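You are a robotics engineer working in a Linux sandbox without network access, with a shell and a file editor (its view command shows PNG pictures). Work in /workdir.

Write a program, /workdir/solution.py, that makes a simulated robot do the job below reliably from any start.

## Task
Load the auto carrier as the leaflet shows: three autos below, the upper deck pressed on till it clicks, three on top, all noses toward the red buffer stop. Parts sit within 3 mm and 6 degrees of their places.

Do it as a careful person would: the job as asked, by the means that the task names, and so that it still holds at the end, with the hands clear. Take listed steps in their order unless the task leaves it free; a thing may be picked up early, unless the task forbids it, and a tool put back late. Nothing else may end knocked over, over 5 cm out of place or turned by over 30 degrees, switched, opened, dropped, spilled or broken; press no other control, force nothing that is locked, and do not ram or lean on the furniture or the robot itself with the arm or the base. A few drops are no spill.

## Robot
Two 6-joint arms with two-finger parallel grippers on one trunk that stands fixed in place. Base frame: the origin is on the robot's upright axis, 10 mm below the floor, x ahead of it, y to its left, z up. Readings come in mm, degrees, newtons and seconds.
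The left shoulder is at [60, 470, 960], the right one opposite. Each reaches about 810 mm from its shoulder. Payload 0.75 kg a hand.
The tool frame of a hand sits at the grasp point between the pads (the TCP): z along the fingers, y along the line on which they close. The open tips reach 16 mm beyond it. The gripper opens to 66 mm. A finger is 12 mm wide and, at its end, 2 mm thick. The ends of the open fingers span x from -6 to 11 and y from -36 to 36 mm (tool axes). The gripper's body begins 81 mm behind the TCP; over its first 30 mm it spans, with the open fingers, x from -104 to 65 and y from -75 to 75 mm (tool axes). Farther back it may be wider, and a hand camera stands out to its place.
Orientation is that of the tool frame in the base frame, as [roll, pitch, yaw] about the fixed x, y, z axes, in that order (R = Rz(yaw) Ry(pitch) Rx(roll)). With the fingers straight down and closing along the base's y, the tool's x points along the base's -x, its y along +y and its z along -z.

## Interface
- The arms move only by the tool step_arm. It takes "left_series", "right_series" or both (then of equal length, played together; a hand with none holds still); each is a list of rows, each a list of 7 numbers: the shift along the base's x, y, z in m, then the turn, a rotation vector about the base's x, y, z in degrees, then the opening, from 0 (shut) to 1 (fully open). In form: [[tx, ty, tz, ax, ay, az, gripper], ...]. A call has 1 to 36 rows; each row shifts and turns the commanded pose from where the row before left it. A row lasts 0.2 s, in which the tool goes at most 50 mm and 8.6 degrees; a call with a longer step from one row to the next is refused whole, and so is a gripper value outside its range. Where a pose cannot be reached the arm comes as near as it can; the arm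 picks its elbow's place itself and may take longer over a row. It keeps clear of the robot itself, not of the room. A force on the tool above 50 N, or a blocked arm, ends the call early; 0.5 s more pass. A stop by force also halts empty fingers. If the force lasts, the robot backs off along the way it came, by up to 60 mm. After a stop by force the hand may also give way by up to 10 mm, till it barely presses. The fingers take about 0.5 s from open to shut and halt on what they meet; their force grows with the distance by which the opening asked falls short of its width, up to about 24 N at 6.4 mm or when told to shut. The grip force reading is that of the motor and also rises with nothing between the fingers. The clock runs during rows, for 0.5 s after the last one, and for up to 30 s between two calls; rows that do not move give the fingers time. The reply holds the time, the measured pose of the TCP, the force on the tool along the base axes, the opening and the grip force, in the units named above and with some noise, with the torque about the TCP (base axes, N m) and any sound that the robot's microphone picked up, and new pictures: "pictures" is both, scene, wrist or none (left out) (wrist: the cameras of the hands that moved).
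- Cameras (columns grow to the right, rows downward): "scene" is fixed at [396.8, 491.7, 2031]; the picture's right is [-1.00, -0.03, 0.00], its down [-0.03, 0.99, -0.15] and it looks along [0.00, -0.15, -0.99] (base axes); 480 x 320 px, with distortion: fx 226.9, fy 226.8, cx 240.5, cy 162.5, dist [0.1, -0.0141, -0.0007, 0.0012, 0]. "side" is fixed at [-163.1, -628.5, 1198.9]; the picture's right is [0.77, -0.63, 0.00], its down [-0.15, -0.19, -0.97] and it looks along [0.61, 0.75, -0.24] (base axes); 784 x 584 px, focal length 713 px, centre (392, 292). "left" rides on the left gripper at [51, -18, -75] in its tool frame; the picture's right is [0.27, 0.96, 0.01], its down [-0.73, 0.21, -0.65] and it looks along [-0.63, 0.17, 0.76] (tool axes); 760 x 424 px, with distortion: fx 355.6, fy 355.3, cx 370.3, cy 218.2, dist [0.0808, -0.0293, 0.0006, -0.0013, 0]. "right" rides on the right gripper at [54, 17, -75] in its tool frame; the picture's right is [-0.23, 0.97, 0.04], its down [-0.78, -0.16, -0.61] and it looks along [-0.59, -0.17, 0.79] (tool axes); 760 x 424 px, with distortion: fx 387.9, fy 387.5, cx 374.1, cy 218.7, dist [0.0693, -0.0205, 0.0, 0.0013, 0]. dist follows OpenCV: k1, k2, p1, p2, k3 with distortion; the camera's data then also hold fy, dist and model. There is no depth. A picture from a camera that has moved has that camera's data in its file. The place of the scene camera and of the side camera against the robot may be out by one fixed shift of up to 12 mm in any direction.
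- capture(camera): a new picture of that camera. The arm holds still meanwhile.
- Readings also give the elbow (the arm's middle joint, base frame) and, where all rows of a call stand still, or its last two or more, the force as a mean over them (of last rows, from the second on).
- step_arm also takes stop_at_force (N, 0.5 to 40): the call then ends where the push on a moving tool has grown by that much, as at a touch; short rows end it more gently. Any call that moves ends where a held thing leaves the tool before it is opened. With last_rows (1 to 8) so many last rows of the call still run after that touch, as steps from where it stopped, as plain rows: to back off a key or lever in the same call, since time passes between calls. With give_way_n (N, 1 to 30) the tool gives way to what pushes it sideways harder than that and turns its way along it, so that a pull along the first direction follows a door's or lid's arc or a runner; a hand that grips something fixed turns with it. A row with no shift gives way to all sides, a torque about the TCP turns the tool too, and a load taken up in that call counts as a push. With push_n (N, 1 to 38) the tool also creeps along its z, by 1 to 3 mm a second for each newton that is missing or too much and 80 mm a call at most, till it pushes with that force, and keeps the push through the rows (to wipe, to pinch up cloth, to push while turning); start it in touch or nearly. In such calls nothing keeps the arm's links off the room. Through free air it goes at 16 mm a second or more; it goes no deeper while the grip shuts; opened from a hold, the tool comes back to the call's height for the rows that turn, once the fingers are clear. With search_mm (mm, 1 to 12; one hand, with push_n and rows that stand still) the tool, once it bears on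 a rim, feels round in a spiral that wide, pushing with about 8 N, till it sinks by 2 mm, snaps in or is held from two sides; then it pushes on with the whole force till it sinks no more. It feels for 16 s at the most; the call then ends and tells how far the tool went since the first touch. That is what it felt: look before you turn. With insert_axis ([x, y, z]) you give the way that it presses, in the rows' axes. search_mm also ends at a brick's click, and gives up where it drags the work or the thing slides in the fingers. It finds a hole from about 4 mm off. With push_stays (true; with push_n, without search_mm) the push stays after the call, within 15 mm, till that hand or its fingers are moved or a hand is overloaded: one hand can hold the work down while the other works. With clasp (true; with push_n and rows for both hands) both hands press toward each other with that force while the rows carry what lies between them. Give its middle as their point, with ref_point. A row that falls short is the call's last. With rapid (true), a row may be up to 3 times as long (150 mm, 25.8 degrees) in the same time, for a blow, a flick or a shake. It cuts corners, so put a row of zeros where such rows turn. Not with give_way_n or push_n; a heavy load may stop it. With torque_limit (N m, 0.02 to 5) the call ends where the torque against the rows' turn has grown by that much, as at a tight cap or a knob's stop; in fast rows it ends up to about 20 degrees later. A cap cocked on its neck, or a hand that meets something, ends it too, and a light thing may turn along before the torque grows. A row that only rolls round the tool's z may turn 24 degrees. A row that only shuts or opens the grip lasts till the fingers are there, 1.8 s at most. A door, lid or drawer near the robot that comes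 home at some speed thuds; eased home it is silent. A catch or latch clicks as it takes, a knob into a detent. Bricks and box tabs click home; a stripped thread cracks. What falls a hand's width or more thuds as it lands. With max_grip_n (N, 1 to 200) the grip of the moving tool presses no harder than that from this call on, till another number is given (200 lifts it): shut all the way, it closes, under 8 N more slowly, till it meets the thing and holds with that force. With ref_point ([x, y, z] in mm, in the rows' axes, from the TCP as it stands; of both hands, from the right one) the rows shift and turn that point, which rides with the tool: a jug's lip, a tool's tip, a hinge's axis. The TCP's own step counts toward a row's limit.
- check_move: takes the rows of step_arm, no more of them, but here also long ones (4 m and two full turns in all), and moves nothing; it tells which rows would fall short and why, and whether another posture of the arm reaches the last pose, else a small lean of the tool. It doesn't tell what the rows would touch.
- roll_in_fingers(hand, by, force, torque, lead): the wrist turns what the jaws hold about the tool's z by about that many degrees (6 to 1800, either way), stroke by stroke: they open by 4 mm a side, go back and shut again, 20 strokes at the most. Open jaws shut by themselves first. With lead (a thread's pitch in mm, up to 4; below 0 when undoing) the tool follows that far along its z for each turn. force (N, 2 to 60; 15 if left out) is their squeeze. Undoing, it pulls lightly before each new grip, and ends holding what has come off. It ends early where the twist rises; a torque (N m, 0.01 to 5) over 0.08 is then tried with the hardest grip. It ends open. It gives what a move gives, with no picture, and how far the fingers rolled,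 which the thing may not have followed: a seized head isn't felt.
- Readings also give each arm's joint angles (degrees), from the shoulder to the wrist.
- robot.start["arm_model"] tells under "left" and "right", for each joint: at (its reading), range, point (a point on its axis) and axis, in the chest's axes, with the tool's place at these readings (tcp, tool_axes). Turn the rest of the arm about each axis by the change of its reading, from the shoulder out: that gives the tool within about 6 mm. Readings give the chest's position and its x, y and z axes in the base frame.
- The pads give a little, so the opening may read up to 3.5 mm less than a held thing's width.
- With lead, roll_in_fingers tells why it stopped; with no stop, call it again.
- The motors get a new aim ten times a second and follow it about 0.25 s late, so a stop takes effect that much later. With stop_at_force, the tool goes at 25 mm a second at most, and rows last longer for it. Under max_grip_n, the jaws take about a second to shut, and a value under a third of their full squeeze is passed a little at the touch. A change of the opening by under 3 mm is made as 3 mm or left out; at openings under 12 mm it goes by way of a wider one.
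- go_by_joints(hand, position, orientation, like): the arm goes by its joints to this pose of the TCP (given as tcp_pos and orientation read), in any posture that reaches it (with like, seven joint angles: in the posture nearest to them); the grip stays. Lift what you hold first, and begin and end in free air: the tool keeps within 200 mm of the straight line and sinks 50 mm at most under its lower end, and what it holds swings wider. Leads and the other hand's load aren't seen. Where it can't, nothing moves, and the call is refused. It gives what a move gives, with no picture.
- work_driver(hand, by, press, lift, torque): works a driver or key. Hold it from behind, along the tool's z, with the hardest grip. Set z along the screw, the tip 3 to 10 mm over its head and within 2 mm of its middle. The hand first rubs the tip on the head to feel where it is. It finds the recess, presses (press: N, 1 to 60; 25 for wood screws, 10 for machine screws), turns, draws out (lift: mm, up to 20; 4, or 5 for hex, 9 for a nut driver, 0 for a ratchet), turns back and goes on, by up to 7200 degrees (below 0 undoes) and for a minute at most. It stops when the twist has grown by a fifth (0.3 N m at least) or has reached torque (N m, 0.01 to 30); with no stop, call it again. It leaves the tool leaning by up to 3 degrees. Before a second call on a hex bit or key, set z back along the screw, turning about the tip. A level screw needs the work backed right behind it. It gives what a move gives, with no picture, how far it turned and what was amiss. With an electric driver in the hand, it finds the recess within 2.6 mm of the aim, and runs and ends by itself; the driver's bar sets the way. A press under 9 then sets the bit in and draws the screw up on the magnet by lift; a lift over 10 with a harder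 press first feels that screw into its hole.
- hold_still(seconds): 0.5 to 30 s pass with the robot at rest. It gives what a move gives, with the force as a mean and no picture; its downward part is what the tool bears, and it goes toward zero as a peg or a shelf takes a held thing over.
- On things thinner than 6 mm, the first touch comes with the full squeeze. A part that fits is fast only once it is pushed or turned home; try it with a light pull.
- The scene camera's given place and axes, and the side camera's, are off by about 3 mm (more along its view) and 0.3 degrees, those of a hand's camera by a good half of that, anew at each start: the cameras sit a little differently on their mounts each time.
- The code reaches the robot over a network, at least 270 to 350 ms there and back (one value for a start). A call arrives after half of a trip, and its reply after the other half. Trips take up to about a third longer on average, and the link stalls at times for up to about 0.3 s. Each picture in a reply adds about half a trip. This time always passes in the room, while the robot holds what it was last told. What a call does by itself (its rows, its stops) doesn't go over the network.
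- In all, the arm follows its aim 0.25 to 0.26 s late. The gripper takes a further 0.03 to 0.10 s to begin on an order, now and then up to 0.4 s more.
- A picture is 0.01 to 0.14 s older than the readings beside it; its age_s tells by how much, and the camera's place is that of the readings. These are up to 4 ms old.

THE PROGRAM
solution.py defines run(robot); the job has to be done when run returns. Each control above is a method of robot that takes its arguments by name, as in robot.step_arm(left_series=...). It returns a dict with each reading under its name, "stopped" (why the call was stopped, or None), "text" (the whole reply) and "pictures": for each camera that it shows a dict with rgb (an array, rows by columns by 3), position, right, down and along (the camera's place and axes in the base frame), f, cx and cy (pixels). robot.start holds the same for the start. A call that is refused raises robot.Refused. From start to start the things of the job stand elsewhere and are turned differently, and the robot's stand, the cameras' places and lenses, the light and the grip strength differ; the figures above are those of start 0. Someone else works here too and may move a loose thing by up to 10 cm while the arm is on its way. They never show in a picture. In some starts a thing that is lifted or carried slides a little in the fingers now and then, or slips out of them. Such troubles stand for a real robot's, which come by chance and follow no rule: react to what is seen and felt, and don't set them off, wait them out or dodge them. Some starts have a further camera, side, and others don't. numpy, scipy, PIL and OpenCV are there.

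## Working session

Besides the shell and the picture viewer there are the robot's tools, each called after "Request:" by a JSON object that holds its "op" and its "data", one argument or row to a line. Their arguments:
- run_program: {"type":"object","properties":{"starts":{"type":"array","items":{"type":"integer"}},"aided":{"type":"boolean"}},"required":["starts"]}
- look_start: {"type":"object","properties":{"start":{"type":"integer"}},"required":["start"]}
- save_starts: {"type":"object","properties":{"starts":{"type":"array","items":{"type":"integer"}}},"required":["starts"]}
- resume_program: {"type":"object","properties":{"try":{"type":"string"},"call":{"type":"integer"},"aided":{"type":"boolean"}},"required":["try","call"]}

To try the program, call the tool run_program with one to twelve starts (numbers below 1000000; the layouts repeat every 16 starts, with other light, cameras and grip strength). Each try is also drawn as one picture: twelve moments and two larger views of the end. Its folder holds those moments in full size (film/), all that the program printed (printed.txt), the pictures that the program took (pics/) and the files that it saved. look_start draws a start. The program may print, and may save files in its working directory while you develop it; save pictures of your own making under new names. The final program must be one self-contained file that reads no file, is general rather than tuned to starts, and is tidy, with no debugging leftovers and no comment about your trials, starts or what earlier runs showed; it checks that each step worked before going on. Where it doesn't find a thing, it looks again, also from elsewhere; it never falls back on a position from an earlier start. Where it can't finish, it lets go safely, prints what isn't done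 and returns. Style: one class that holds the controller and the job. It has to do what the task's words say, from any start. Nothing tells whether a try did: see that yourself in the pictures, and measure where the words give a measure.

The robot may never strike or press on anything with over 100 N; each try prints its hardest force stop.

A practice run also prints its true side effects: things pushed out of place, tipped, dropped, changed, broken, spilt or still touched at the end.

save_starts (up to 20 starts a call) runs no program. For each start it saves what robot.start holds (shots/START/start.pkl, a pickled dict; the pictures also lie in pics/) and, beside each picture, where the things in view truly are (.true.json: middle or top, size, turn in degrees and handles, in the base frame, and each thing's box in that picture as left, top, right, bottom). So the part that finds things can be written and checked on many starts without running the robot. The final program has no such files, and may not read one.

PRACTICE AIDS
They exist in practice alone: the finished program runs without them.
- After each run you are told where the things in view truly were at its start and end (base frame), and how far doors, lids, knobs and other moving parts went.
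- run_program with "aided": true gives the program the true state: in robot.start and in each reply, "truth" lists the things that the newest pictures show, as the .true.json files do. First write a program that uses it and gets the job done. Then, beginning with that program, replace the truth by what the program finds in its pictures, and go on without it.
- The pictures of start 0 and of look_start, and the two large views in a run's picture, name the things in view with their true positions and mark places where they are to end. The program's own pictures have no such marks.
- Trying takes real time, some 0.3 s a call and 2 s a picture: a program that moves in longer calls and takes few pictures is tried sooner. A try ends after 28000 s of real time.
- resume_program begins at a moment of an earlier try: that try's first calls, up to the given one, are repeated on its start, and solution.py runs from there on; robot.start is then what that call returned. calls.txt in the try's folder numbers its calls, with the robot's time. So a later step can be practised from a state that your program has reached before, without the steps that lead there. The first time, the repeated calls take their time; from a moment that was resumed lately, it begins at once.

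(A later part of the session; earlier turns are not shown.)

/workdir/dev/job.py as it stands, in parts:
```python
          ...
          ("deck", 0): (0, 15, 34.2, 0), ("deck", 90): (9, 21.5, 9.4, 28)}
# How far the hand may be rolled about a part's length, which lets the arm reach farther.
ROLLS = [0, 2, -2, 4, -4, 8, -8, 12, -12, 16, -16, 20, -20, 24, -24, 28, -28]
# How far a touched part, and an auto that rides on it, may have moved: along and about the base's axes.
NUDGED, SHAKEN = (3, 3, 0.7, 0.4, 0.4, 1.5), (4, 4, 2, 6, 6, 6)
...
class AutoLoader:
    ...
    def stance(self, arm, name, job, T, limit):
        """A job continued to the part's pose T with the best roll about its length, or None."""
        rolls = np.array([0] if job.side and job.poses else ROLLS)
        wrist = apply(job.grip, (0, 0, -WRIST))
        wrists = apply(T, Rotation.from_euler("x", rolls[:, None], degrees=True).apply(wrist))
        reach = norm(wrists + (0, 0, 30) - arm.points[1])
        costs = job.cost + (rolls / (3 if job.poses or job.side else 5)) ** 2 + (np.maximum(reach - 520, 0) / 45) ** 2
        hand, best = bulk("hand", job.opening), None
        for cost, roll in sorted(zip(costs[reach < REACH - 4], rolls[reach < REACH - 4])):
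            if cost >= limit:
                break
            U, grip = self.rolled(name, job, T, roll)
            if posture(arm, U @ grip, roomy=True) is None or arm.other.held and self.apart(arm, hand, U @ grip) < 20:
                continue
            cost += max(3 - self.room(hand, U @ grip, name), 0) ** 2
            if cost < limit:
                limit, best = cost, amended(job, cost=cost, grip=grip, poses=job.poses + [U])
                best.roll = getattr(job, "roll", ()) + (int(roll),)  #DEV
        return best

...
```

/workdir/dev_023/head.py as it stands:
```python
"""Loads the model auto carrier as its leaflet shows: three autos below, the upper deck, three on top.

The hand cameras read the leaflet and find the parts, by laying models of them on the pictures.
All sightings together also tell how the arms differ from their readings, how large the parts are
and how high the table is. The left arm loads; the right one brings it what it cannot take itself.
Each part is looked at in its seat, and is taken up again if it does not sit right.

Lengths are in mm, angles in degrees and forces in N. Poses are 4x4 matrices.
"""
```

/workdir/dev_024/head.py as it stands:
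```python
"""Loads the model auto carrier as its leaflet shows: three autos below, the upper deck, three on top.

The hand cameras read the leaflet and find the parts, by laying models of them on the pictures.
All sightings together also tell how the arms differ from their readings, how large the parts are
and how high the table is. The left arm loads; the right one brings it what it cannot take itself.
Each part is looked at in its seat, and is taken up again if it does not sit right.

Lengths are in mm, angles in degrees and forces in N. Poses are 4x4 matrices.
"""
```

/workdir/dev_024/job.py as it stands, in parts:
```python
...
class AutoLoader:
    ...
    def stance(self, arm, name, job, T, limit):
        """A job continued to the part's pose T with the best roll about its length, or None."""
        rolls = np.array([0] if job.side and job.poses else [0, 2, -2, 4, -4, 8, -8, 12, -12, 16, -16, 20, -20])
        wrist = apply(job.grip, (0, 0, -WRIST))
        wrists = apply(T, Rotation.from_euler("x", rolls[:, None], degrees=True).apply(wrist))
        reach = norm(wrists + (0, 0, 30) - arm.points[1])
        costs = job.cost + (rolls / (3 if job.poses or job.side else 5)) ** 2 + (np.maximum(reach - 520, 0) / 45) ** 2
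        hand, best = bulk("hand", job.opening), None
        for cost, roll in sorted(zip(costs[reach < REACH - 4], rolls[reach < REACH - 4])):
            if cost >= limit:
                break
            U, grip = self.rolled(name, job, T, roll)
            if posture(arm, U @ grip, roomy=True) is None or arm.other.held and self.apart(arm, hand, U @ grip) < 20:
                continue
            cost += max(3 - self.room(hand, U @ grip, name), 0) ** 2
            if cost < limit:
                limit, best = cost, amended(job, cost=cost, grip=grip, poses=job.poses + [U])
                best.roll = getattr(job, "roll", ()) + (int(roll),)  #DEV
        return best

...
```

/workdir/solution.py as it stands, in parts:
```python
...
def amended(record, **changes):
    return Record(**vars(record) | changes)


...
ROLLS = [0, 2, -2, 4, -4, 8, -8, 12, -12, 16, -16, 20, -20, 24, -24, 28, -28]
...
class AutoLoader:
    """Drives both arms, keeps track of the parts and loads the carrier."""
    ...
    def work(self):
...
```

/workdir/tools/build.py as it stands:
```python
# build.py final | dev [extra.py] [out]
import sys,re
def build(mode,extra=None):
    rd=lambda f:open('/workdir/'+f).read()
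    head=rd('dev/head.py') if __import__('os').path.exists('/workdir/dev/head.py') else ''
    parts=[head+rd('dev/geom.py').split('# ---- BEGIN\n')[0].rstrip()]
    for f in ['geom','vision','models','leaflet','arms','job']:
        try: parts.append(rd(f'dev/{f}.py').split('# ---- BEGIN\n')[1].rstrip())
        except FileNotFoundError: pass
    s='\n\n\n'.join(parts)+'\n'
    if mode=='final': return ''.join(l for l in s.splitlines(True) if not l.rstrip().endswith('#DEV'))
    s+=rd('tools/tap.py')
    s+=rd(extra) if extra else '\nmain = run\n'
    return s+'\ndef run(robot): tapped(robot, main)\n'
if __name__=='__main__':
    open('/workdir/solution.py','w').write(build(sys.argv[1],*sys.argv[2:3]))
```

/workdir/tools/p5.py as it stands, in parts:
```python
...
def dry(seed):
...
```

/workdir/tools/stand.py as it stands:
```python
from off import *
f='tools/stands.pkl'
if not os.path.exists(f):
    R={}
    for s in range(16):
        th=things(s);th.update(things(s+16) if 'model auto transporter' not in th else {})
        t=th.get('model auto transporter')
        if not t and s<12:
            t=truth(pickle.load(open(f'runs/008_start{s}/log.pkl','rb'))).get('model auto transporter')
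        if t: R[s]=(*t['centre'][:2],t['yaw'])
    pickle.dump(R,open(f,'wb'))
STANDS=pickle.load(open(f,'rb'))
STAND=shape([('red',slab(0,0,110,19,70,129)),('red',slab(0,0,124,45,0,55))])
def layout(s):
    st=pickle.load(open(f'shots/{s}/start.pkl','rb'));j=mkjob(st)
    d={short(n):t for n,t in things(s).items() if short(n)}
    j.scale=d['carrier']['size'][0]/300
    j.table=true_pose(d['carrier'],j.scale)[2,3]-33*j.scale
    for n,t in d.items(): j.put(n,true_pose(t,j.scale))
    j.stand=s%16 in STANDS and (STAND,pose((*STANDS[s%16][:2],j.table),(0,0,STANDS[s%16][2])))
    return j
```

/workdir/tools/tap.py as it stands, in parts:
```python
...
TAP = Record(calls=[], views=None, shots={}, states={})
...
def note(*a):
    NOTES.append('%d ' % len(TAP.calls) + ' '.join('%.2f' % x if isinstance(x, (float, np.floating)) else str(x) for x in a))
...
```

```bash
cd /workdir; cat /tmp/a4 /tmp/a5 | grep -c OK; grep -hE "FAIL|Error" /tmp/a4 /tmp/a5 | cut -c1-200; pkill -f p5.py
cat > exp/steep.py <<'E'
def print(*a):
    note('PRINT', *a)
    __import__('builtins').print(*a)
def main(robot):
    TAP.job = j = AutoLoader(robot)
    stance, pick, usual = j.stance, j.pick, list(ROLLS)
    def steep(arm, name, job, T, limit):
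        ROLLS[:] = [28, -28] if arm is j.right and not job.poses and not job.side and name in ('deck', j.order[0], j.order[1]) else usual
        found = stance(arm, name, amended(job, cost=job.cost - 31 * (len(ROLLS) == 2)), T, limit)
        return found
    def told(arm, name, job):
        print(arm.hand, name, 'roll %.0f' % np.degrees(np.arcsin(job.grip[2, 1])))
        pick(arm, name, job)
    j.stance, j.pick = steep, told
    j.work()
E
python3 tools/build.py dev exp/steep.py; python3 -m py_compile solution.py
```

```text
307
217 FAIL C 511 310 77 D 638 22 89 !there is no way to take the red coupe
222 FAIL C 508 307 11 D 609 -65 109 r:red l:red r:ora l:ora r:yel l:yel !there is no way to take the deck
310 FAIL C 552 294 66 D 618 -19 95 !there is no way to take the red coupe
332 FAIL C 518 196 -107 D 577 -86 109 !there is no way to take the red coupe
402 FAIL C 523 267 71 D 634 -39 97 r:red l:red r:ora l:ora r:yel l:yel !there is no way to take the deck
423 FAIL C 547 246 -89 D 587 -181 -101 r:red l:red r:ora l:ora r:yel l:yel r:dec l:dec l:blu r:whi l:whi !there is no way to take the teal wagon
442 FAIL C 557 214 -48 D 571 -148 -113 r:red l:red r:ora l:ora r:yel l:yel r:dec l:dec l:blu r:whi l:whi !there is no way to take the teal wagon
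```

Request:
{"op": "run_program", "data": {
  "starts": [3,5,6,9,10,19],
  "aided": true
}}

```text
start 3: the program ran to its end; ended at 95 s after 25 calls; force stops 0; side effects: none; picture: runs/025_start3/film.png
truly, at the start (base frame, mm): auto carrier middle [518.0, 285.0, 813.0], turned -75.0 degrees; red model coupe middle [480.0, 1.0, 807.0], turned -75.0 degrees; teal model wagon middle [489.0, -139.0, 807.0], turned -83.0 degrees; yellow model pickup middle [566.0, -90.0, 807.0], turned 6.0 degrees; blue model van middle [484.0, -66.0, 807.0], turned -32.0 degrees; white model coupe middle [544.0, -194.0, 807.0], turned -177.0 degrees; orange model wagon middle [529.0, -30.0, 807.0], turned 98.0 degrees; upper deck middle [625.0, -61.0, 812.0], turned 99.0 degrees; sliding door of the long model boxcar middle [656.0, 280.0, 826.0], slid to -0.0 (shut 0.0, open 25.0); long model boxcar middle [672.0, 284.0, 823.0], turned -75.0 degrees; plain end truck of the long model boxcar middle [689.0, 221.0, 803.0], turned to 0.0 degrees (shut -15.0, open 15.0); brake end truck of the long model boxcar middle [655.0, 348.0, 803.0], turned to 0.0 degrees (shut -15.0, open 15.0); roofwalk model boxcar middle [711.0, 279.0, 822.0], turned -76.0 degrees; board of autos middle [558.0, -93.0, 796.0], turned -86.0 degrees; heavily chipped model boxcar middle [748.0, 289.0, 822.0], turned -76.0 degrees; paint-stained mixing cup middle [724.0, 388.0, 813.0], turned -76.0 degrees
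truly, at the end (base frame, mm): auto carrier middle [518.0, 285.0, 813.0], turned -75.0 degrees; red model coupe middle [480.0, 1.0, 807.0], turned -75.0 degrees; teal model wagon middle [489.0, -139.0, 807.0], turned -83.0 degrees; yellow model pickup middle [566.0, -90.0, 807.0], turned 6.0 degrees; blue model van middle [484.0, -66.0, 807.0], turned -32.0 degrees; white model coupe middle [544.0, -194.0, 807.0], turned -177.0 degrees; orange model wagon middle [529.0, -30.0, 807.0], turned 98.0 degrees; upper deck middle [625.0, -61.0, 812.0], turned 99.0 degrees; board of autos middle [558.0, -93.0, 796.0], turned -86.0 degrees; model auto transporter middle [778.0, -193.0, 894.0], turned -106.0 degrees; painting stand middle [778.0, -193.0, 855.0], turned -106.0 degrees; tweezer leg middle [783.0, -13.0, 798.0], turned to -0.0 degrees (shut 0.0, open 3.0); steel tweezers middle [791.0, -14.0, 794.0], turned 171.0 degrees; blue round brush middle [787.0, 122.0, 799.0], turned 19.0 degrees; outer plain end wheelset of the long model boxcar middle [691.0, 211.0, 802.0], turned to 0.0 degrees (shut 0.0, open 360.0); plain end truck of the long model boxcar middle [689.0, 221.0, 803.0], turned to 0.0 degrees (shut -15.0, open 15.0)
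truly, parts that move: sliding door of the long model boxcar slides from 0 (shut) to 25 (open) mm: -0 at the start, -0 to -0 on the way, -0 at the end; plain end truck of the long model boxcar turns from -15 (shut) to 15 (open) degrees: 0 at the start, 0 to 0 on the way, 0 at the end; brake end truck of the long model boxcar turns from -15 (shut) to 15 (open) degrees: 0 at the start, 0 to 0 on the way, 0 at the end; tweezer leg turns from 0 (shut) to 3 (open) degrees: -0 at the start, -0 to -0 on the way, -0 at the end; outer plain end wheelset of the long model boxcar turns from 0 (shut) to 360 (open) degrees: 0 at the start, 0 to 0 on the way, 0 at the end
^^^^^^^^^^^^^^^^^^^^^^^^^^^^
AttributeError: Can't get local object 'main.<locals>.steep'

calls 25 pics 10 real 106 cpu 31

start 5: the program ran to its end; ended at 97 s after 26 calls; force stops 0; side effects: none; picture: runs/025_start5/film.png
truly, at the start (base frame, mm): auto carrier middle [474.0, 223.0, 825.0], turned 145.0 degrees; red model coupe middle [483.0, -235.0, 819.0], turned 53.0 degrees; teal model wagon middle [512.0, -25.0, 819.0], turned -22.0 degrees; yellow model pickup middle [442.0, -6.0, 819.0], turned 152.0 degrees; blue model van middle [515.0, -109.0, 819.0], turned 38.0 degrees; white model coupe middle [541.0, -164.0, 819.0], turned 4.0 degrees; orange model wagon middle [470.0, -165.0, 819.0], turned -138.0 degrees; upper deck middle [587.0, -83.0, 824.0], turned 99.0 degrees; board of autos middle [529.0, -93.0, 807.0], turned -81.0 degrees; sliding door of the long model boxcar middle [640.0, 281.0, 837.0], slid to 0.0 (shut 0.0, open 25.0); long model boxcar middle [656.0, 284.0, 833.0], turned -78.0 degrees; brake end truck of the long model boxcar middle [642.0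, 347.0, 814.0], turned to 0.0 degrees (shut -15.0, open 15.0); plain end truck of the long model boxcar middle [669.0, 221.0, 814.0], turned to 0.0 degrees (shut -15.0, open 15.0); roofwalk model boxcar middle [695.0, 277.0, 833.0], turned -78.0 degrees; heavily chipped model boxcar middle [732.0, 285.0, 833.0], turned -78.0 degrees
truly, at the end (base frame, mm): auto carrier middle [474.0, 223.0, 825.0], turned 145.0 degrees; red model coupe middle [483.0, -235.0, 819.0], turned 53.0 degrees; teal model wagon middle [512.0, -25.0, 819.0], turned -22.0 degrees; yellow model pickup middle [442.0, -6.0, 819.0], turned 152.0 degrees; blue model van middle [515.0, -109.0, 819.0], turned 38.0 degrees; white model coupe middle [541.0, -164.0, 819.0], turned 4.0 degrees; orange model wagon middle [470.0, -165.0, 819.0], turned -138.0 degrees; upper deck middle [587.0, -83.0, 824.0], turned 99.0 degrees; board of autos middle [529.0, -93.0, 807.0], turned -81.0 degrees; model auto transporter middle [780.0, -174.0, 903.0], turned -64.0 degrees; painting stand middle [780.0, -174.0, 864.0], turned -64.0 degrees; tweezer leg middle [723.0, 0.0, 809.0], turned to -0.0 degrees (shut 0.0, open 3.0); steel tweezers middle [731.0, -2.0, 806.0], turned 168.0 degrees; kit box lid middle [776.0, -454.0, 851.0], turned -90.0 degrees; rod tube stopper middle [744.0, 76.0, 813.0], turned -36.0 degrees; kit box middle [776.0, -454.0, 833.0], turned -90.0 degrees
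truly, parts that move: sliding door of the long model boxcar slides from 0 (shut) to 25 (open) mm: 0 at the start, 0 to 0 on the way, 0 at the end; brake end truck of the long model boxcar turns from -15 (shut) to 15 (open) degrees: 0 at the start, 0 to 0 on the way, 0 at the end; plain end truck of the long model boxcar turns from -15 (shut) to 15 (open) degrees: 0 at the start, 0 to 0 on the way, 0 at the end; tweezer leg turns from 0 (shut) to 3 (open) degrees: -0 at the start, -0 to -0 on the way, -0 at the end
^^^^^^^^^^^^^^^^^^^^^^^^^^^^
AttributeError: Can't get local object 'main.<locals>.steep'

calls 26 pics 11 real 111 cpu 37

start 6: the program ran to its end; ended at 87 s after 26 calls; force stops 0; side effects: none; picture: runs/025_start6/film.png
truly, at the start (base frame, mm): auto carrier middle [417.0, 370.0, 819.0], turned -152.0 degrees; red model coupe middle [495.0, -68.0, 813.0], turned 77.0 degrees; teal model wagon middle [415.0, -118.0, 811.0], turned -14.0 degrees; yellow model pickup middle [498.0, -133.0, 813.0], turned -163.0 degrees; blue model van middle [448.0, 44.0, 813.0], turned -150.0 degrees; white model coupe middle [512.0, 41.0, 813.0], turned 72.0 degrees; orange model wagon middle [437.0, -56.0, 813.0], turned -177.0 degrees; upper deck middle [567.0, -37.0, 817.0], turned 93.0 degrees; board of autos middle [504.0, -60.0, 802.0], turned -93.0 degrees; sliding door of the long model boxcar middle [591.0, 372.0, 832.0], slid to -0.0 (shut 0.0, open 25.0); long model boxcar middle [606.0, 375.0, 829.0], turned -77.0 degrees; model auto transporter middle [695.0, -176.0, 893.0], turned -106.0 degrees; plain end truck of the long model boxcar middle [621.0, 311.0, 809.0], turned to 0.0 degrees (shut -15.0, open 15.0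); outer plain end wheelset of the long model boxcar middle [623.0, 302.0, 808.0], turned to 0.0 degrees (shut 0.0, open 360.0); tweezer leg middle [690.0, 47.0, 804.0], turned to -0.0 degrees (shut 0.0, open 3.0); roofwalk model boxcar middle [646.0, 369.0, 828.0], turned -78.0 degrees
truly, at the end (base frame, mm): auto carrier middle [417.0, 370.0, 819.0], turned -152.0 degrees; red model coupe middle [495.0, -68.0, 813.0], turned 77.0 degrees; teal model wagon middle [415.0, -118.0, 811.0], turned -14.0 degrees; yellow model pickup middle [498.0, -133.0, 813.0], turned -163.0 degrees; blue model van middle [448.0, 44.0, 813.0], turned -150.0 degrees; white model coupe middle [512.0, 41.0, 813.0], turned 72.0 degrees; orange model wagon middle [437.0, -56.0, 813.0], turned -177.0 degrees; upper deck middle [567.0, -37.0, 817.0], turned 93.0 degrees; board of autos middle [504.0, -60.0, 802.0], turned -93.0 degrees; model auto transporter middle [695.0, -176.0, 893.0], turned -106.0 degrees; painting stand middle [695.0, -176.0, 856.0], turned -106.0 degrees; tweezer leg middle [690.0, 47.0, 804.0], turned to -0.0 degrees (shut 0.0, open 3.0); steel tweezers middle [695.0, 51.0, 800.0], turned -142.0 degrees; rod tube stopper middle [696.0, 167.0, 808.0], turned 104.0 degrees; resin floor casting middle [816.0, -132.0, 801.0], turned -68.0 degrees; blue round brush middle [715.0, 209.0, 805.0], turned 17.0 degrees
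truly, parts that move: sliding door of the long model boxcar slides from 0 (shut) to 25 (open) mm: -0 at the start, -0 to -0 on the way, -0 at the end; plain end truck of the long model boxcar turns from -15 (shut) to 15 (open) degrees: 0 at the start, 0 to 0 on the way, 0 at the end; outer plain end wheelset of the long model boxcar turns from 0 (shut) to 360 (open) degrees: 0 at the start, 0 to 0 on the way, 0 at the end; tweezer leg turns from 0 (shut) to 3 (open) degrees: -0 at the start, -0 to -0 on the way, -0 at the end; brake end truck of the long model boxcar turns from -15 (shut) to 15 (open) degrees: -0 at the start, -0 to -0 on the way, -0 at the end
^^^^^^^^^^^^^^^^^^^^^^^^^^^^
AttributeError: Can't get local object 'main.<locals>.steep'

calls 26 pics 11 real 110 cpu 31

start 9: the program ran to its end; ended at 86 s after 23 calls; force stops 0; side effects: none; picture: runs/025_start9/film.png
truly, at the start (base frame, mm): auto carrier middle [468.0, 260.0, 811.0], turned 106.0 degrees; red model coupe middle [521.0, -203.0, 806.0], turned -40.0 degrees; teal model wagon middle [441.0, -65.0, 805.0], turned 11.0 degrees; yellow model pickup middle [516.0, -137.0, 806.0], turned -29.0 degrees; blue model van middle [458.0, -190.0, 804.0], turned 8.0 degrees; white model coupe middle [430.0, 12.0, 806.0], turned 107.0 degrees; orange model wagon middle [484.0, -1.0, 806.0], turned -61.0 degrees; upper deck middle [571.0, -90.0, 810.0], turned 105.0 degrees; board of autos middle [517.0, -99.0, 795.0], turned -80.0 degrees; sliding door of the long model boxcar middle [620.0, 303.0, 824.0], slid to 0.0 (shut 0.0, open 25.0); long model boxcar middle [635.0, 306.0, 821.0], turned -79.0 degrees; plain end truck of the long model boxcar middle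 [648.0, 243.0, 801.0], turned to 0.0 degrees (shut -15.0, open 15.0); brake end truck of the long model boxcar middle [623.0, 369.0, 801.0], turned to 0.0 degrees (shut -15.0, open 15.0); roofwalk model boxcar middle [674.0, 298.0, 820.0], turned -79.0 degrees; model auto transporter middle [722.0, -175.0, 893.0], turned -87.0 degrees; tweezer leg middle [677.0, -8.0, 796.0], turned to -0.0 degrees (shut 0.0, open 3.0)
truly, at the end (base frame, mm): auto carrier middle [468.0, 260.0, 811.0], turned 106.0 degrees; red model coupe middle [521.0, -203.0, 806.0], turned -40.0 degrees; teal model wagon middle [441.0, -65.0, 805.0], turned 11.0 degrees; yellow model pickup middle [516.0, -137.0, 806.0], turned -29.0 degrees; blue model van middle [458.0, -190.0, 804.0], turned 8.0 degrees; white model coupe middle [430.0, 12.0, 806.0], turned 107.0 degrees; orange model wagon middle [484.0, -1.0, 806.0], turned -61.0 degrees; upper deck middle [571.0, -90.0, 810.0], turned 105.0 degrees; model auto transporter middle [722.0, -175.0, 893.0], turned -87.0 degrees; board of autos middle [517.0, -99.0, 795.0], turned -80.0 degrees; painting stand middle [722.0, -175.0, 854.0], turned -87.0 degrees; tweezer leg middle [677.0, -8.0, 796.0], turned to -0.0 degrees (shut 0.0, open 3.0); steel tweezers middle [682.0, -4.0, 793.0], turned -139.0 degrees; resin floor casting middle [850.0, -100.0, 794.0], turned -58.0 degrees; blue round brush middle [740.0, 137.0, 798.0], turned 15.0 degrees; clear rod tube middle [779.0, 115.0, 800.0], turned -71.0 degrees
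truly, parts that move: sliding door of the long model boxcar slides from 0 (shut) to 25 (open) mm: 0 at the start, 0 to 0 on the way, 0 at the end; plain end truck of the long model boxcar turns from -15 (shut) to 15 (open) degrees: 0 at the start, 0 to 0 on the way, 0 at the end; brake end truck of the long model boxcar turns from -15 (shut) to 15 (open) degrees: 0 at the start, 0 to 0 on the way, 0 at the end; tweezer leg turns from 0 (shut) to 3 (open) degrees: -0 at the start, -0 to -0 on the way, -0 at the end
^^^^^^^^^^^^^^^^^^^^^^^^^^^^
AttributeError: Can't get local object 'main.<locals>.steep'

calls 23 pics 10 real 105 cpu 35

start 10: the program ran to its end; ended at 85 s after 24 calls; force stops 0; side effects: none; picture: runs/025_start10/film.png
truly, at the start (base frame, mm): auto carrier middle [501.0, 160.0, 822.0], turned 38.0 degrees; red model coupe middle [470.0, -294.0, 815.0], turned -31.0 degrees; orange model wagon middle [466.0, -203.0, 815.0], turned 110.0 degrees; yellow model pickup middle [534.0, -268.0, 815.0], turned -89.0 degrees; blue model van middle [476.0, -75.0, 815.0], turned 133.0 degrees; white model coupe middle [525.0, -145.0, 815.0], turned -73.0 degrees; teal model wagon middle [438.0, -116.0, 815.0], turned -61.0 degrees; upper deck middle [578.0, -192.0, 820.0], turned 93.0 degrees; board of autos middle [524.0, -175.0, 804.0], turned -82.0 degrees; sliding door of the long model boxcar middle [659.0, 172.0, 834.0], slid to -0.0 (shut 0.0, open 25.0); long model boxcar middle [676.0, 174.0, 831.0], turned -84.0 degrees; brake end truck of the long model boxcar middle [668.0, 240.0, 810.0], turned to -0.0 degrees (shut -15.0, open 15.0); plain end truck of the long model boxcar middle [683.0, 109.0, 810.0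], turned to 0.0 degrees (shut -15.0, open 15.0); roofwalk model boxcar middle [714.0, 163.0, 829.0], turned -84.0 degrees; tweezer leg middle [692.0, -110.0, 805.0], turned to -0.0 degrees (shut 0.0, open 3.0); auto carrier leaflet middle [413.0, 558.0, 928.0], turned -81.0 degrees
truly, at the end (base frame, mm): auto carrier middle [501.0, 160.0, 822.0], turned 38.0 degrees; red model coupe middle [470.0, -294.0, 815.0], turned -31.0 degrees; orange model wagon middle [466.0, -203.0, 815.0], turned 110.0 degrees; yellow model pickup middle [534.0, -268.0, 815.0], turned -89.0 degrees; blue model van middle [476.0, -75.0, 815.0], turned 133.0 degrees; white model coupe middle [525.0, -145.0, 815.0], turned -73.0 degrees; teal model wagon middle [438.0, -116.0, 815.0], turned -61.0 degrees; upper deck middle [578.0, -192.0, 820.0], turned 93.0 degrees; board of autos middle [524.0, -175.0, 804.0], turned -82.0 degrees; model auto transporter middle [729.0, -301.0, 891.0], turned -127.0 degrees; tweezer leg middle [692.0, -110.0, 805.0], turned to -0.0 degrees (shut 0.0, open 3.0); steel tweezers middle [699.0, -108.0, 802.0], turned -169.0 degrees; painting stand middle [729.0, -301.0, 856.0], turned -127.0 degrees; rod tube stopper middle [744.0, -41.0, 809.0], turned 29.0 degrees; auto carrier leaflet middle [413.0, 558.0, 928.0], turned -81.0 degrees; blue round brush middle [766.0, -3.0, 807.0], turned 11.0 degrees
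truly, parts that move: sliding door of the long model boxcar slides from 0 (shut) to 25 (open) mm: -0 at the start, -0 to -0 on the way, -0 at the end; brake end truck of the long model boxcar turns from -15 (shut) to 15 (open) degrees: -0 at the start, -0 to -0 on the way, -0 at the end; plain end truck of the long model boxcar turns from -15 (shut) to 15 (open) degrees: 0 at the start, 0 to 0 on the way, 0 at the end; tweezer leg turns from 0 (shut) to 3 (open) degrees: -0 at the start, -0 to -0 on the way, -0 at the end
^^^^^^^^^^^^^^^^^^^^^^^^^^^^
AttributeError: Can't get local object 'main.<locals>.steep'

calls 24 pics 10 real 94 cpu 27

start 19: the program ran to its end; ended at 89 s after 24 calls; force stops 0; side effects: none; picture: runs/025_start19/film.png
truly, at the start (base frame, mm): auto carrier middle [518.0, 285.0, 813.0], turned -75.0 degrees; red model coupe middle [480.0, 1.0, 807.0], turned -75.0 degrees; teal model wagon middle [489.0, -140.0, 807.0], turned -83.0 degrees; yellow model pickup middle [566.0, -90.0, 807.0], turned 6.0 degrees; blue model van middle [484.0, -66.0, 807.0], turned -32.0 degrees; white model coupe middle [544.0, -194.0, 807.0], turned -177.0 degrees; orange model wagon middle [529.0, -30.0, 807.0], turned 98.0 degrees; upper deck middle [625.0, -61.0, 812.0], turned 99.0 degrees; sliding door of the long model boxcar middle [656.0, 280.0, 826.0], slid to -0.0 (shut 0.0, open 25.0); long model boxcar middle [672.0, 284.0, 823.0], turned -75.0 degrees; plain end truck of the long model boxcar middle [689.0, 220.0, 803.0], turned to 0.0 degrees (shut -15.0, open 15.0); brake end truck of the long model boxcar middle [655.0, 348.0, 803.0], turned to 0.0 degrees (shut -15.0, open 15.0); roofwalk model boxcar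 middle [711.0, 279.0, 822.0], turned -76.0 degrees; board of autos middle [558.0, -93.0, 796.0], turned -86.0 degrees; heavily chipped model boxcar middle [748.0, 289.0, 822.0], turned -76.0 degrees; paint-stained mixing cup middle [724.0, 388.0, 813.0], turned -76.0 degrees
truly, at the end (base frame, mm): auto carrier middle [518.0, 285.0, 813.0], turned -75.0 degrees; red model coupe middle [480.0, 1.0, 807.0], turned -75.0 degrees; teal model wagon middle [489.0, -140.0, 807.0], turned -83.0 degrees; yellow model pickup middle [566.0, -90.0, 807.0], turned 6.0 degrees; blue model van middle [484.0, -66.0, 807.0], turned -32.0 degrees; white model coupe middle [544.0, -194.0, 807.0], turned -177.0 degrees; orange model wagon middle [529.0, -30.0, 807.0], turned 98.0 degrees; upper deck middle [625.0, -61.0, 812.0], turned 99.0 degrees; board of autos middle [558.0, -93.0, 796.0], turned -86.0 degrees; model auto transporter middle [778.0, -193.0, 894.0], turned -106.0 degrees; painting stand middle [778.0, -193.0, 855.0], turned -106.0 degrees; tweezer leg middle [783.0, -13.0, 798.0], turned to -0.0 degrees (shut 0.0, open 3.0); blue round brush middle [787.0, 122.0, 799.0], turned 19.0 degrees; outer plain end wheelset of the long model boxcar middle [691.0, 211.0, 802.0], turned to 0.0 degrees (shut 0.0, open 360.0); green micro applicator middle [796.0, 134.0, 798.0], turned 19.0 degrees; plain end truck of the long model boxcar middle [689.0, 220.0, 803.0], turned to 0.0 degrees (shut -15.0, open 15.0)
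truly, parts that move: sliding door of the long model boxcar slides from 0 (shut) to 25 (open) mm: -0 at the start, -0 to -0 on the way, -0 at the end; plain end truck of the long model boxcar turns from -15 (shut) to 15 (open) degrees: 0 at the start, 0 to 0 on the way, 0 at the end; brake end truck of the long model boxcar turns from -15 (shut) to 15 (open) degrees: 0 at the start, 0 to 0 on the way, 0 at the end; tweezer leg turns from 0 (shut) to 3 (open) degrees: -0 at the start, -0 to -0 on the way, -0 at the end; outer plain end wheelset of the long model boxcar turns from 0 (shut) to 360 (open) degrees: 0 at the start, 0 to 0 on the way, 0 at the end
^^^^^^^^^^^^^^^^^^^^^^^^^^^^
AttributeError: Can't get local object 'main.<locals>.steep'

calls 24 pics 10 real 103 cpu 34
```

```bash
cd /workdir
cat > exp/steep.py <<'E'
def print(*a):
    note('PRINT', *a)
    __import__('builtins').print(*a)
_stance, _pick, _usual = AutoLoader.stance, AutoLoader.pick, list(ROLLS)
def _steep(j, arm, name, job, T, limit):
    ROLLS[:] = [28, -28] if arm is j.right and not job.poses and not job.side and name in ('deck', j.order[0], j.order[1]) else _usual
    return _stance(j, arm, name, amended(job, cost=job.cost - 31 * (len(ROLLS) == 2)), T, limit)
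def _told(j, arm, name, job):
    if arm is j.right: __import__('builtins').print(arm.hand, name, 'roll %.0f' % np.degrees(np.arcsin(job.grip[2, 1])))
    _pick(j, arm, name, job)
AutoLoader.stance, AutoLoader.pick = _steep, _told
def main(robot):
    TAP.job = j = AutoLoader(robot)
    j.work()
E
cat > tools/p8.py <<'E'
import sys; sys.path.insert(0,'/workdir/tools')
from p5 import *
exec(open('exp/steep.py').read(),vars(J)); J.print=lambda *a:None
for s in eval(sys.argv[1]): dry(s)
E
timeout 300 python3 tools/p8.py [154,155]; timeout 250 python3 tools/p5.py [310]; python3 tools/build.py dev exp/steep.py; python3 -m py_compile solution.py
```

```text
right red roll -28
right deck roll 28
right blue roll 0
right white roll 0
right teal roll 0
154 OK C 474 283 -7 D 570 -105 107 r:red l:red l:ora l:yel r:dec l:dec r:blu l:blu r:whi l:whi r:tea l:tea
right red roll -28
right orange roll 28
right deck roll 28
right blue roll 0
right white roll 0
right teal roll 0
155 OK C 530 214 131 D 628 -82 88 r:red l:red r:ora l:ora l:yel r:dec l:dec r:blu l:blu r:whi l:whi r:tea l:tea
310 FAIL C 552 294 66 D 618 -19 95 !there is no way to take the red coupe
```

Request:
{"op": "run_program", "data": {
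  "starts": [3,5,9,10],
  "aided": true
}}

```text
start 3: the program ran to its end; ended at 439 s after 177 calls; force stops 0; side effects: none; picture: runs/026_start3/film.png
truly, at the start (base frame, mm): auto carrier middle [518.0, 285.0, 813.0], turned -75.0 degrees; red model coupe middle [480.0, 1.0, 807.0], turned -75.0 degrees; teal model wagon middle [489.0, -139.0, 807.0], turned -83.0 degrees; yellow model pickup middle [566.0, -90.0, 807.0], turned 6.0 degrees; blue model van middle [484.0, -66.0, 807.0], turned -32.0 degrees; white model coupe middle [544.0, -194.0, 807.0], turned -177.0 degrees; orange model wagon middle [529.0, -30.0, 807.0], turned 98.0 degrees; upper deck middle [625.0, -61.0, 812.0], turned 99.0 degrees; sliding door of the long model boxcar middle [656.0, 280.0, 826.0], slid to -0.0 (shut 0.0, open 25.0); long model boxcar middle [672.0, 284.0, 823.0], turned -75.0 degrees; plain end truck of the long model boxcar middle [689.0, 221.0, 803.0], turned to 0.0 degrees (shut -15.0, open 15.0); brake end truck of the long model boxcar middle [655.0, 348.0, 803.0], turned to 0.0 degrees (shut -15.0, open 15.0); roofwalk model boxcar middle [711.0, 279.0, 822.0], turned -76.0 degrees; board of autos middle [558.0, -93.0, 796.0], turned -86.0 degrees; heavily chipped model boxcar middle [748.0, 289.0, 822.0], turned -76.0 degrees; paint-stained mixing cup middle [724.0, 388.0, 813.0], turned -76.0 degrees
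truly, at the end (base frame, mm): auto carrier middle [518.0, 285.0, 813.0], turned -75.0 degrees; red model coupe middle [500.0, 354.0, 836.0], turned -75.0 degrees; teal model wagon middle [518.0, 285.0, 836.0], turned -75.0 degrees; yellow model pickup middle [538.0, 216.0, 836.0], turned -75.0 degrees; blue model van middle [481.0, -65.0, 807.0], turned -32.0 degrees; white model coupe middle [540.0, -193.0, 807.0], turned -178.0 degrees; orange model wagon middle [527.0, -29.0, 807.0], turned 97.0 degrees; upper deck middle [665.0, -43.0, 809.0], turned 105.0 degrees; board of autos middle [555.0, -92.0, 796.0], turned -86.0 degrees
truly, parts that move: sliding door of the long model boxcar slides from 0 (shut) to 25 (open) mm: -0 at the start, -0 to -0 on the way, -0 at the end; plain end truck of the long model boxcar turns from -15 (shut) to 15 (open) degrees: 0 at the start, 0 to 0 on the way, 0 at the end; brake end truck of the long model boxcar turns from -15 (shut) to 15 (open) degrees: 0 at the start, 0 to 0 on the way, 0 at the end; tweezer leg turns from 0 (shut) to 3 (open) degrees: -0 at the start, -0 to -0 on the way, -0 at the end; outer plain end wheelset of the long model boxcar turns from 0 (shut) to 360 (open) degrees: 0 at the start, 0 to 0 on the way, 0 at the end; outer plain end wheelset of the roofwalk model box turns from 0 (shut) to 360 (open) degrees: 0 at the start, 0 to 0 on the way, 0 at the end; outer brake end wheelset of the long model boxcar turns from 0 (shut) to 360 (open) degrees: 0 at the start, 0 to 0 on the way, 0 at the end; inner brake end wheelset of the long model boxcar turns from 0 (shut) to 360 (open) degrees: 0.1 at the start, 0.1 to 0.1 on the way, 0.1 at the end
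right teal roll -28
Setback: the right arm does not reach [478.  88. 835.].
Setback: the teal wagon is not where it was.
right yellow roll 0
right deck roll 28
Setback: something keeps the fingers from the deck.
right deck roll 28
Setback: the deck is not where it was.
right deck roll -28
Setback: the deck has slipped out of the fingers.
Setback: there is no way to take the deck.
Setback: there is no way to take the deck.
Setback: there is no way to take the deck.
Setback: there is no way to take the deck.
Setback: there is no way to take the deck.
Setback: there is no way to take the deck.
Setback: there is no way to take the deck.
Setback: there is no way to take the deck.
Setback: there is no way to take the deck.
Setback: there is no way to take the deck.
Setback: there is no way to take the deck.
Stopped, as the deck could not be put in its place. Not done: the upper deck, the autos on top.
calls 177 pics 56 real 444 cpu 89

start 5: the program ran to its end; ended at 438 s after 159 calls; force stops 0; side effects: none; picture: runs/026_start5/film.png
truly, at the start (base frame, mm): auto carrier middle [474.0, 223.0, 825.0], turned 145.0 degrees; red model coupe middle [483.0, -235.0, 819.0], turned 53.0 degrees; teal model wagon middle [512.0, -25.0, 819.0], turned -22.0 degrees; yellow model pickup middle [442.0, -6.0, 819.0], turned 152.0 degrees; blue model van middle [515.0, -109.0, 819.0], turned 38.0 degrees; white model coupe middle [541.0, -164.0, 819.0], turned 4.0 degrees; orange model wagon middle [470.0, -165.0, 819.0], turned -138.0 degrees; upper deck middle [587.0, -83.0, 824.0], turned 99.0 degrees; board of autos middle [529.0, -93.0, 807.0], turned -81.0 degrees; sliding door of the long model boxcar middle [640.0, 281.0, 837.0], slid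 to 0.0 (shut 0.0, open 25.0); long model boxcar middle [656.0, 284.0, 833.0], turned -78.0 degrees; brake end truck of the long model boxcar middle [642.0, 347.0, 814.0], turned to 0.0 degrees (shut -15.0, open 15.0); plain end truck of the long model boxcar middle [669.0, 221.0, 814.0], turned to 0.0 degrees (shut -15.0, open 15.0); roofwalk model boxcar middle [695.0, 277.0, 833.0], turned -78.0 degrees; heavily chipped model boxcar middle [732.0, 285.0, 833.0], turned -78.0 degrees
truly, at the end (base frame, mm): auto carrier middle [474.0, 223.0, 825.0], turned 145.0 degrees; red model coupe middle [658.0, -265.0, 812.0], turned 124.0 degrees; teal model wagon middle [508.0, -19.0, 819.0], turned -24.0 degrees; yellow model pickup middle [439.0, 2.0, 819.0], turned 150.0 degrees; blue model van middle [508.0, -103.0, 819.0], turned 35.0 degrees; white model coupe middle [534.0, -162.0, 819.0], turned 2.0 degrees; orange model wagon middle [462.0, -160.0, 819.0], turned -141.0 degrees; upper deck middle [581.0, -81.0, 824.0], turned 97.0 degrees; board of autos middle [522.0, -87.0, 807.0], turned -83.0 degrees; sliding door of the long model boxcar middle [640.0, 281.0, 837.0], slid to 0.0 (shut 0.0, open 25.0)
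truly, parts that move: sliding door of the long model boxcar slides from 0 (shut) to 25 (open) mm: 0 at the start, 0 to 0 on the way, 0 at the end; brake end truck of the long model boxcar turns from -15 (shut) to 15 (open) degrees: 0 at the start, 0 to 0 on the way, 0 at the end; plain end truck of the long model boxcar turns from -15 (shut) to 15 (open) degrees: 0 at the start, 0 to 0 on the way, 0 at the end; tweezer leg turns from 0 (shut) to 3 (open) degrees: -0 at the start, -0 to -0 on the way, -0 at the end
right red roll 28
Setback: the fingers missed the red coupe.
right red roll -28
Setback: the fingers missed the red coupe.
right red roll -28
Setback: the fingers missed the red coupe.
right red roll -28
Setback: the red coupe is not where it was.
right red roll 28
Setback: the fingers missed the red coupe.
right red roll -28
Setback: the fingers missed the red coupe.
right red roll -28
Setback: the red coupe is not where it was.
right red roll -28
Setback: the fingers missed the red coupe.
right red roll -28
Setback: the red coupe is not where it was.
right red roll 28
Setback: the fingers missed the red coupe.
right red roll 28
Setback: the fingers missed the red coupe.
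right red roll 28
Setback: the fingers missed the red coupe.
right red roll 28
Setback: the fingers missed the red coupe.
right red roll 28
Setback: the fingers missed the red coupe.
Stopped, as the red coupe could not be put in its place. Not done: the autos below, the upper deck, the autos on top.
calls 159 pics 50 real 395 cpu 91

start 9: the program ran to its end; ended at 633 s after 246 calls; force stops 0; side effects: none; picture: runs/026_start9/film.png
truly, at the start (base frame, mm): auto carrier middle [468.0, 260.0, 811.0], turned 106.0 degrees; red model coupe middle [521.0, -203.0, 806.0], turned -40.0 degrees; teal model wagon middle [441.0, -65.0, 805.0], turned 11.0 degrees; yellow model pickup middle [516.0, -137.0, 806.0], turned -29.0 degrees; blue model van middle [458.0, -190.0, 804.0], turned 8.0 degrees; white model coupe middle [430.0, 12.0, 806.0], turned 107.0 degrees; orange model wagon middle [484.0, -1.0, 806.0], turned -61.0 degrees; upper deck middle [571.0, -90.0, 810.0], turned 105.0 degrees; board of autos middle [517.0, -99.0, 795.0], turned -80.0 degrees; sliding door of the long model boxcar middle [620.0, 303.0, 824.0], slid to 0.0 (shut 0.0, open 25.0); long model boxcar middle [635.0, 306.0, 821.0], turned -79.0 degrees; plain end truck of the long model boxcar middle [648.0, 243.0, 801.0], turned to 0.0 degrees (shut -15.0, open 15.0); brake end truck of the long model boxcar middle [623.0, 369.0, 801.0], turned to 0.0 degrees (shut -15.0, open 15.0); roofwalk model boxcar middle [674.0, 298.0, 820.0], turned -79.0 degrees; model auto transporter middle [722.0, -175.0, 893.0], turned -87.0 degrees; tweezer leg middle [677.0, -8.0, 796.0], turned to -0.0 degrees (shut 0.0, open 3.0)
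truly, at the end (base frame, mm): auto carrier middle [468.0, 260.0, 811.0], turned 106.0 degrees; red model coupe middle [487.0, 193.0, 834.0], turned 106.0 degrees; teal model wagon middle [468.0, 260.0, 834.0], turned 108.0 degrees; yellow model pickup middle [448.0, 327.0, 834.0], turned 107.0 degrees; blue model van middle [459.0, -191.0, 804.0], turned 8.0 degrees; white model coupe middle [431.0, 11.0, 806.0], turned 107.0 degrees; orange model wagon middle [484.0, -2.0, 806.0], turned -61.0 degrees; upper deck middle [560.0, -100.0, 815.0], turned 118.0 degrees; board of autos middle [517.0, -100.0, 795.0], turned -80.0 degrees; auto carrier leaflet middle [383.0, 660.0, 924.0], turned -80.0 degrees
truly, parts that move: sliding door of the long model boxcar slides from 0 (shut) to 25 (open) mm: 0 at the start, 0 to 0 on the way, 0 at the end; plain end truck of the long model boxcar turns from -15 (shut) to 15 (open) degrees: 0 at the start, 0 to 0 on the way, 0 at the end; brake end truck of the long model boxcar turns from -15 (shut) to 15 (open) degrees: 0 at the start, 0 to 0 on the way, 0 at the end; tweezer leg turns from 0 (shut) to 3 (open) degrees: -0 at the start, -0 to -0 on the way, -0 at the end; outer plain end wheelset of the long model boxcar turns from 0 (shut) to 360 (open) degrees: 0 at the start, 0 to 0 on the way, 0 at the end; inner plain end wheelset of the long model boxcar turns from 0 (shut) to 360 (open) degrees: 0 at the start, 0 to 0 on the way, 0 at the end; outer plain end wheelset of the roofwalk model box turns from 0 (shut) to 360 (open) degrees: 0 at the start, 0 to 0 on the way, 0 at the end; outer brake end wheelset of the heavily chipped mo turns from 0 (shut) to 360 (open) degrees: 0 at the start, 0 to 0 on the way, 0 at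 the end
right red roll 28
Setback: the red coupe is not where it was.
right red roll -28
Setback: the fingers missed the red coupe.
right red roll -28
Setback: the fingers missed the red coupe.
right red roll -28
Setback: the fingers missed the red coupe.
right red roll 28
Setback: the fingers missed the red coupe.
right red roll 28
Setback: the red coupe is not where it was.
right red roll -90
right teal roll 28
Setback: the fingers missed the teal wagon.
right teal roll 28
right yellow roll 0
right deck roll 28
Setback: the deck is not where it was.
Setback: there is no way to take the deck.
Setback: there is no way to take the deck.
Setback: there is no way to take the deck.
Setback: there is no way to take the deck.
Setback: there is no way to take the deck.
Setback: there is no way to take the deck.
Setback: there is no way to take the deck.
Setback: there is no way to take the deck.
Setback: there is no way to take the deck.
Setback: there is no way to take the deck.
Setback: there is no way to take the deck.
Setback: there is no way to take the deck.
Setback: there is no way to take the deck.
Stopped, as the deck could not be put in its place. Not done: the upper deck, the autos on top.
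calls 246 pics 73 real 588 cpu 121

start 10: the program ran to its end; ended at 479 s after 180 calls; force stops 0; side effects: none; picture: runs/026_start10/film.png
truly, at the start (base frame, mm): auto carrier middle [501.0, 160.0, 822.0], turned 38.0 degrees; red model coupe middle [470.0, -294.0, 815.0], turned -31.0 degrees; orange model wagon middle [466.0, -203.0, 815.0], turned 110.0 degrees; yellow model pickup middle [534.0, -268.0, 815.0], turned -89.0 degrees; blue model van middle [476.0, -75.0, 815.0], turned 133.0 degrees; white model coupe middle [525.0, -145.0, 815.0], turned -73.0 degrees; teal model wagon middle [438.0, -116.0, 815.0], turned -61.0 degrees; upper deck middle [578.0, -192.0, 820.0], turned 93.0 degrees; board of autos middle [524.0, -175.0, 804.0], turned -82.0 degrees; sliding door of the long model boxcar middle [659.0, 172.0, 834.0], slid to -0.0 (shut 0.0, open 25.0); long model boxcar middle [676.0, 174.0, 831.0], turned -84.0 degrees; brake end truck of the long model boxcar middle [668.0, 240.0, 810.0], turned to -0.0 degrees (shut -15.0, open 15.0); plain end truck of the long model boxcar middle [683.0, 109.0, 810.0], turned to 0.0 degrees (shut -15.0, open 15.0); roofwalk model boxcar middle [714.0, 163.0, 829.0], turned -84.0 degrees; tweezer leg middle [692.0, -110.0, 805.0], turned to -0.0 degrees (shut 0.0, open 3.0); auto carrier leaflet middle [413.0, 558.0, 928.0], turned -81.0 degrees
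truly, at the end (base frame, mm): auto carrier middle [501.0, 160.0, 822.0], turned 38.0 degrees; red model coupe middle [499.0, -217.0, 815.0], turned 8.0 degrees; orange model wagon middle [454.0, -184.0, 815.0], turned 112.0 degrees; yellow model pickup middle [530.0, -282.0, 815.0], turned -95.0 degrees; blue model van middle [472.0, -85.0, 815.0], turned 132.0 degrees; white model coupe middle [521.0, -156.0, 815.0], turned -73.0 degrees; teal model wagon middle [435.0, -125.0, 815.0], turned -62.0 degrees; upper deck middle [573.0, -204.0, 820.0], turned 93.0 degrees; board of autos middle [518.0, -188.0, 804.0], turned -83.0 degrees; auto carrier leaflet middle [413.0, 558.0, 928.0], turned -81.0 degrees
truly, parts that move: sliding door of the long model boxcar slides from 0 (shut) to 25 (open) mm: -0 at the start, -0 to -0 on the way, -0 at the end; brake end truck of the long model boxcar turns from -15 (shut) to 15 (open) degrees: -0 at the start, -0 to -0 on the way, -0 at the end; plain end truck of the long model boxcar turns from -15 (shut) to 15 (open) degrees: 0 at the start, 0 to 0 on the way, 0 at the end; tweezer leg turns from 0 (shut) to 3 (open) degrees: -0 at the start, -0 to -0 on the way, -0 at the end; outer plain end wheelset of the long model boxcar turns from 0 (shut) to 360 (open) degrees: 0 at the start, 0 to 0 on the way, 0 at the end; outer plain end wheelset of the roofwalk model box turns from 0 (shut) to 360 (open) degrees: 0 at the start, 0 to 0 on the way, 0 at the end
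right red roll 28
Setback: the red coupe has slipped out of the fingers.
right red roll 28
Setback: the fingers missed the red coupe.
right red roll 28
Setback: the fingers missed the red coupe.
right red roll 28
Setback: the fingers missed the red coupe.
right red roll 28
Setback: the fingers missed the red coupe.
right red roll 28
Setback: the fingers missed the red coupe.
right red roll 28
Setback: the fingers missed the red coupe.
right red roll 28
Setback: the fingers missed the red coupe.
right red roll 28
Setback: the fingers missed the red coupe.
right red roll 28
Setback: the fingers missed the red coupe.
right red roll 28
Setback: the fingers missed the red coupe.
right red roll 28
Setback: the fingers missed the red coupe.
right red roll 28
Setback: the fingers missed the red coupe.
right red roll 28
Setback: the fingers missed the red coupe.
Stopped, as the red coupe could not be put in its place. Not done: the autos below, the upper deck, the autos on top.
calls 180 pics 53 real 442 cpu 86
```

```bash
cd /workdir
python3 - <<'E'
p='dev/job.py';s=open(p).read()
def rep(b,a):
    global s
    assert s.count(a)==1,a;s=s.replace(a,b)
rep("rolls = np.array([0] if job.side and job.poses else [0, 2, -2, 4, -4, 8, -8, 12, -12, 16, -16, 20, -20])","rolls = np.array([0] if job.side and job.poses else ROLLS)")
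rep("# How far a touched part,","# How far the hand may be rolled about a part's length, which lets the arm reach farther.\nROLLS = [0, 2, -2, 4, -4, 8, -8, 12, -12, 16, -16, 20, -20, 24, -24, 28, -28]\n# How far a touched part,")
open(p,'w').write(s)
E
python3 tools/build.py final; diff solution.py dev_024/solution_024.py; awk 'length>120' solution.py | wc -l; python3 -m py_compile solution.py; timeout 400 python3 tools/p5.py [156,332]; pgrep -fa p5.py
```

```text
861d860
<         self.brought = None
1480c1479
<             elif onward := self.plan(self.left, name, gives, [spot], gives[0].cost + 4 + 2 * self.setbacks):
---
>             elif onward := self.plan(self.left, name, gives, [spot], gives[0].cost + 4):
1715d1713
<         A part that has just been brought is loaded from where it is, even if that is awkward.
1727c1725
<         if not direct or direct[0].cost > 6 and not (left.held or right.held or name == self.brought):
---
>         if not direct or direct[0].cost > 6 and not (left.held or right.held):
1740d1737
<             self.brought = name
1755d1751
<             self.brought = None
0
156 OK C 505 120 48 D 540 -197 -104 r:red l:red r:ora l:ora r:yel l:yel r:dec l:dec r:blu l:blu r:whi l:whi r:tea l:tea
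332 OK C 518 196 -107 D 577 -86 109 !there is no way to take the red coupe r:red l:red r:ora l:ora r:yel l:yel r:dec l:dec r:blu l:blu r:whi l:whi r:tea l:tea
```

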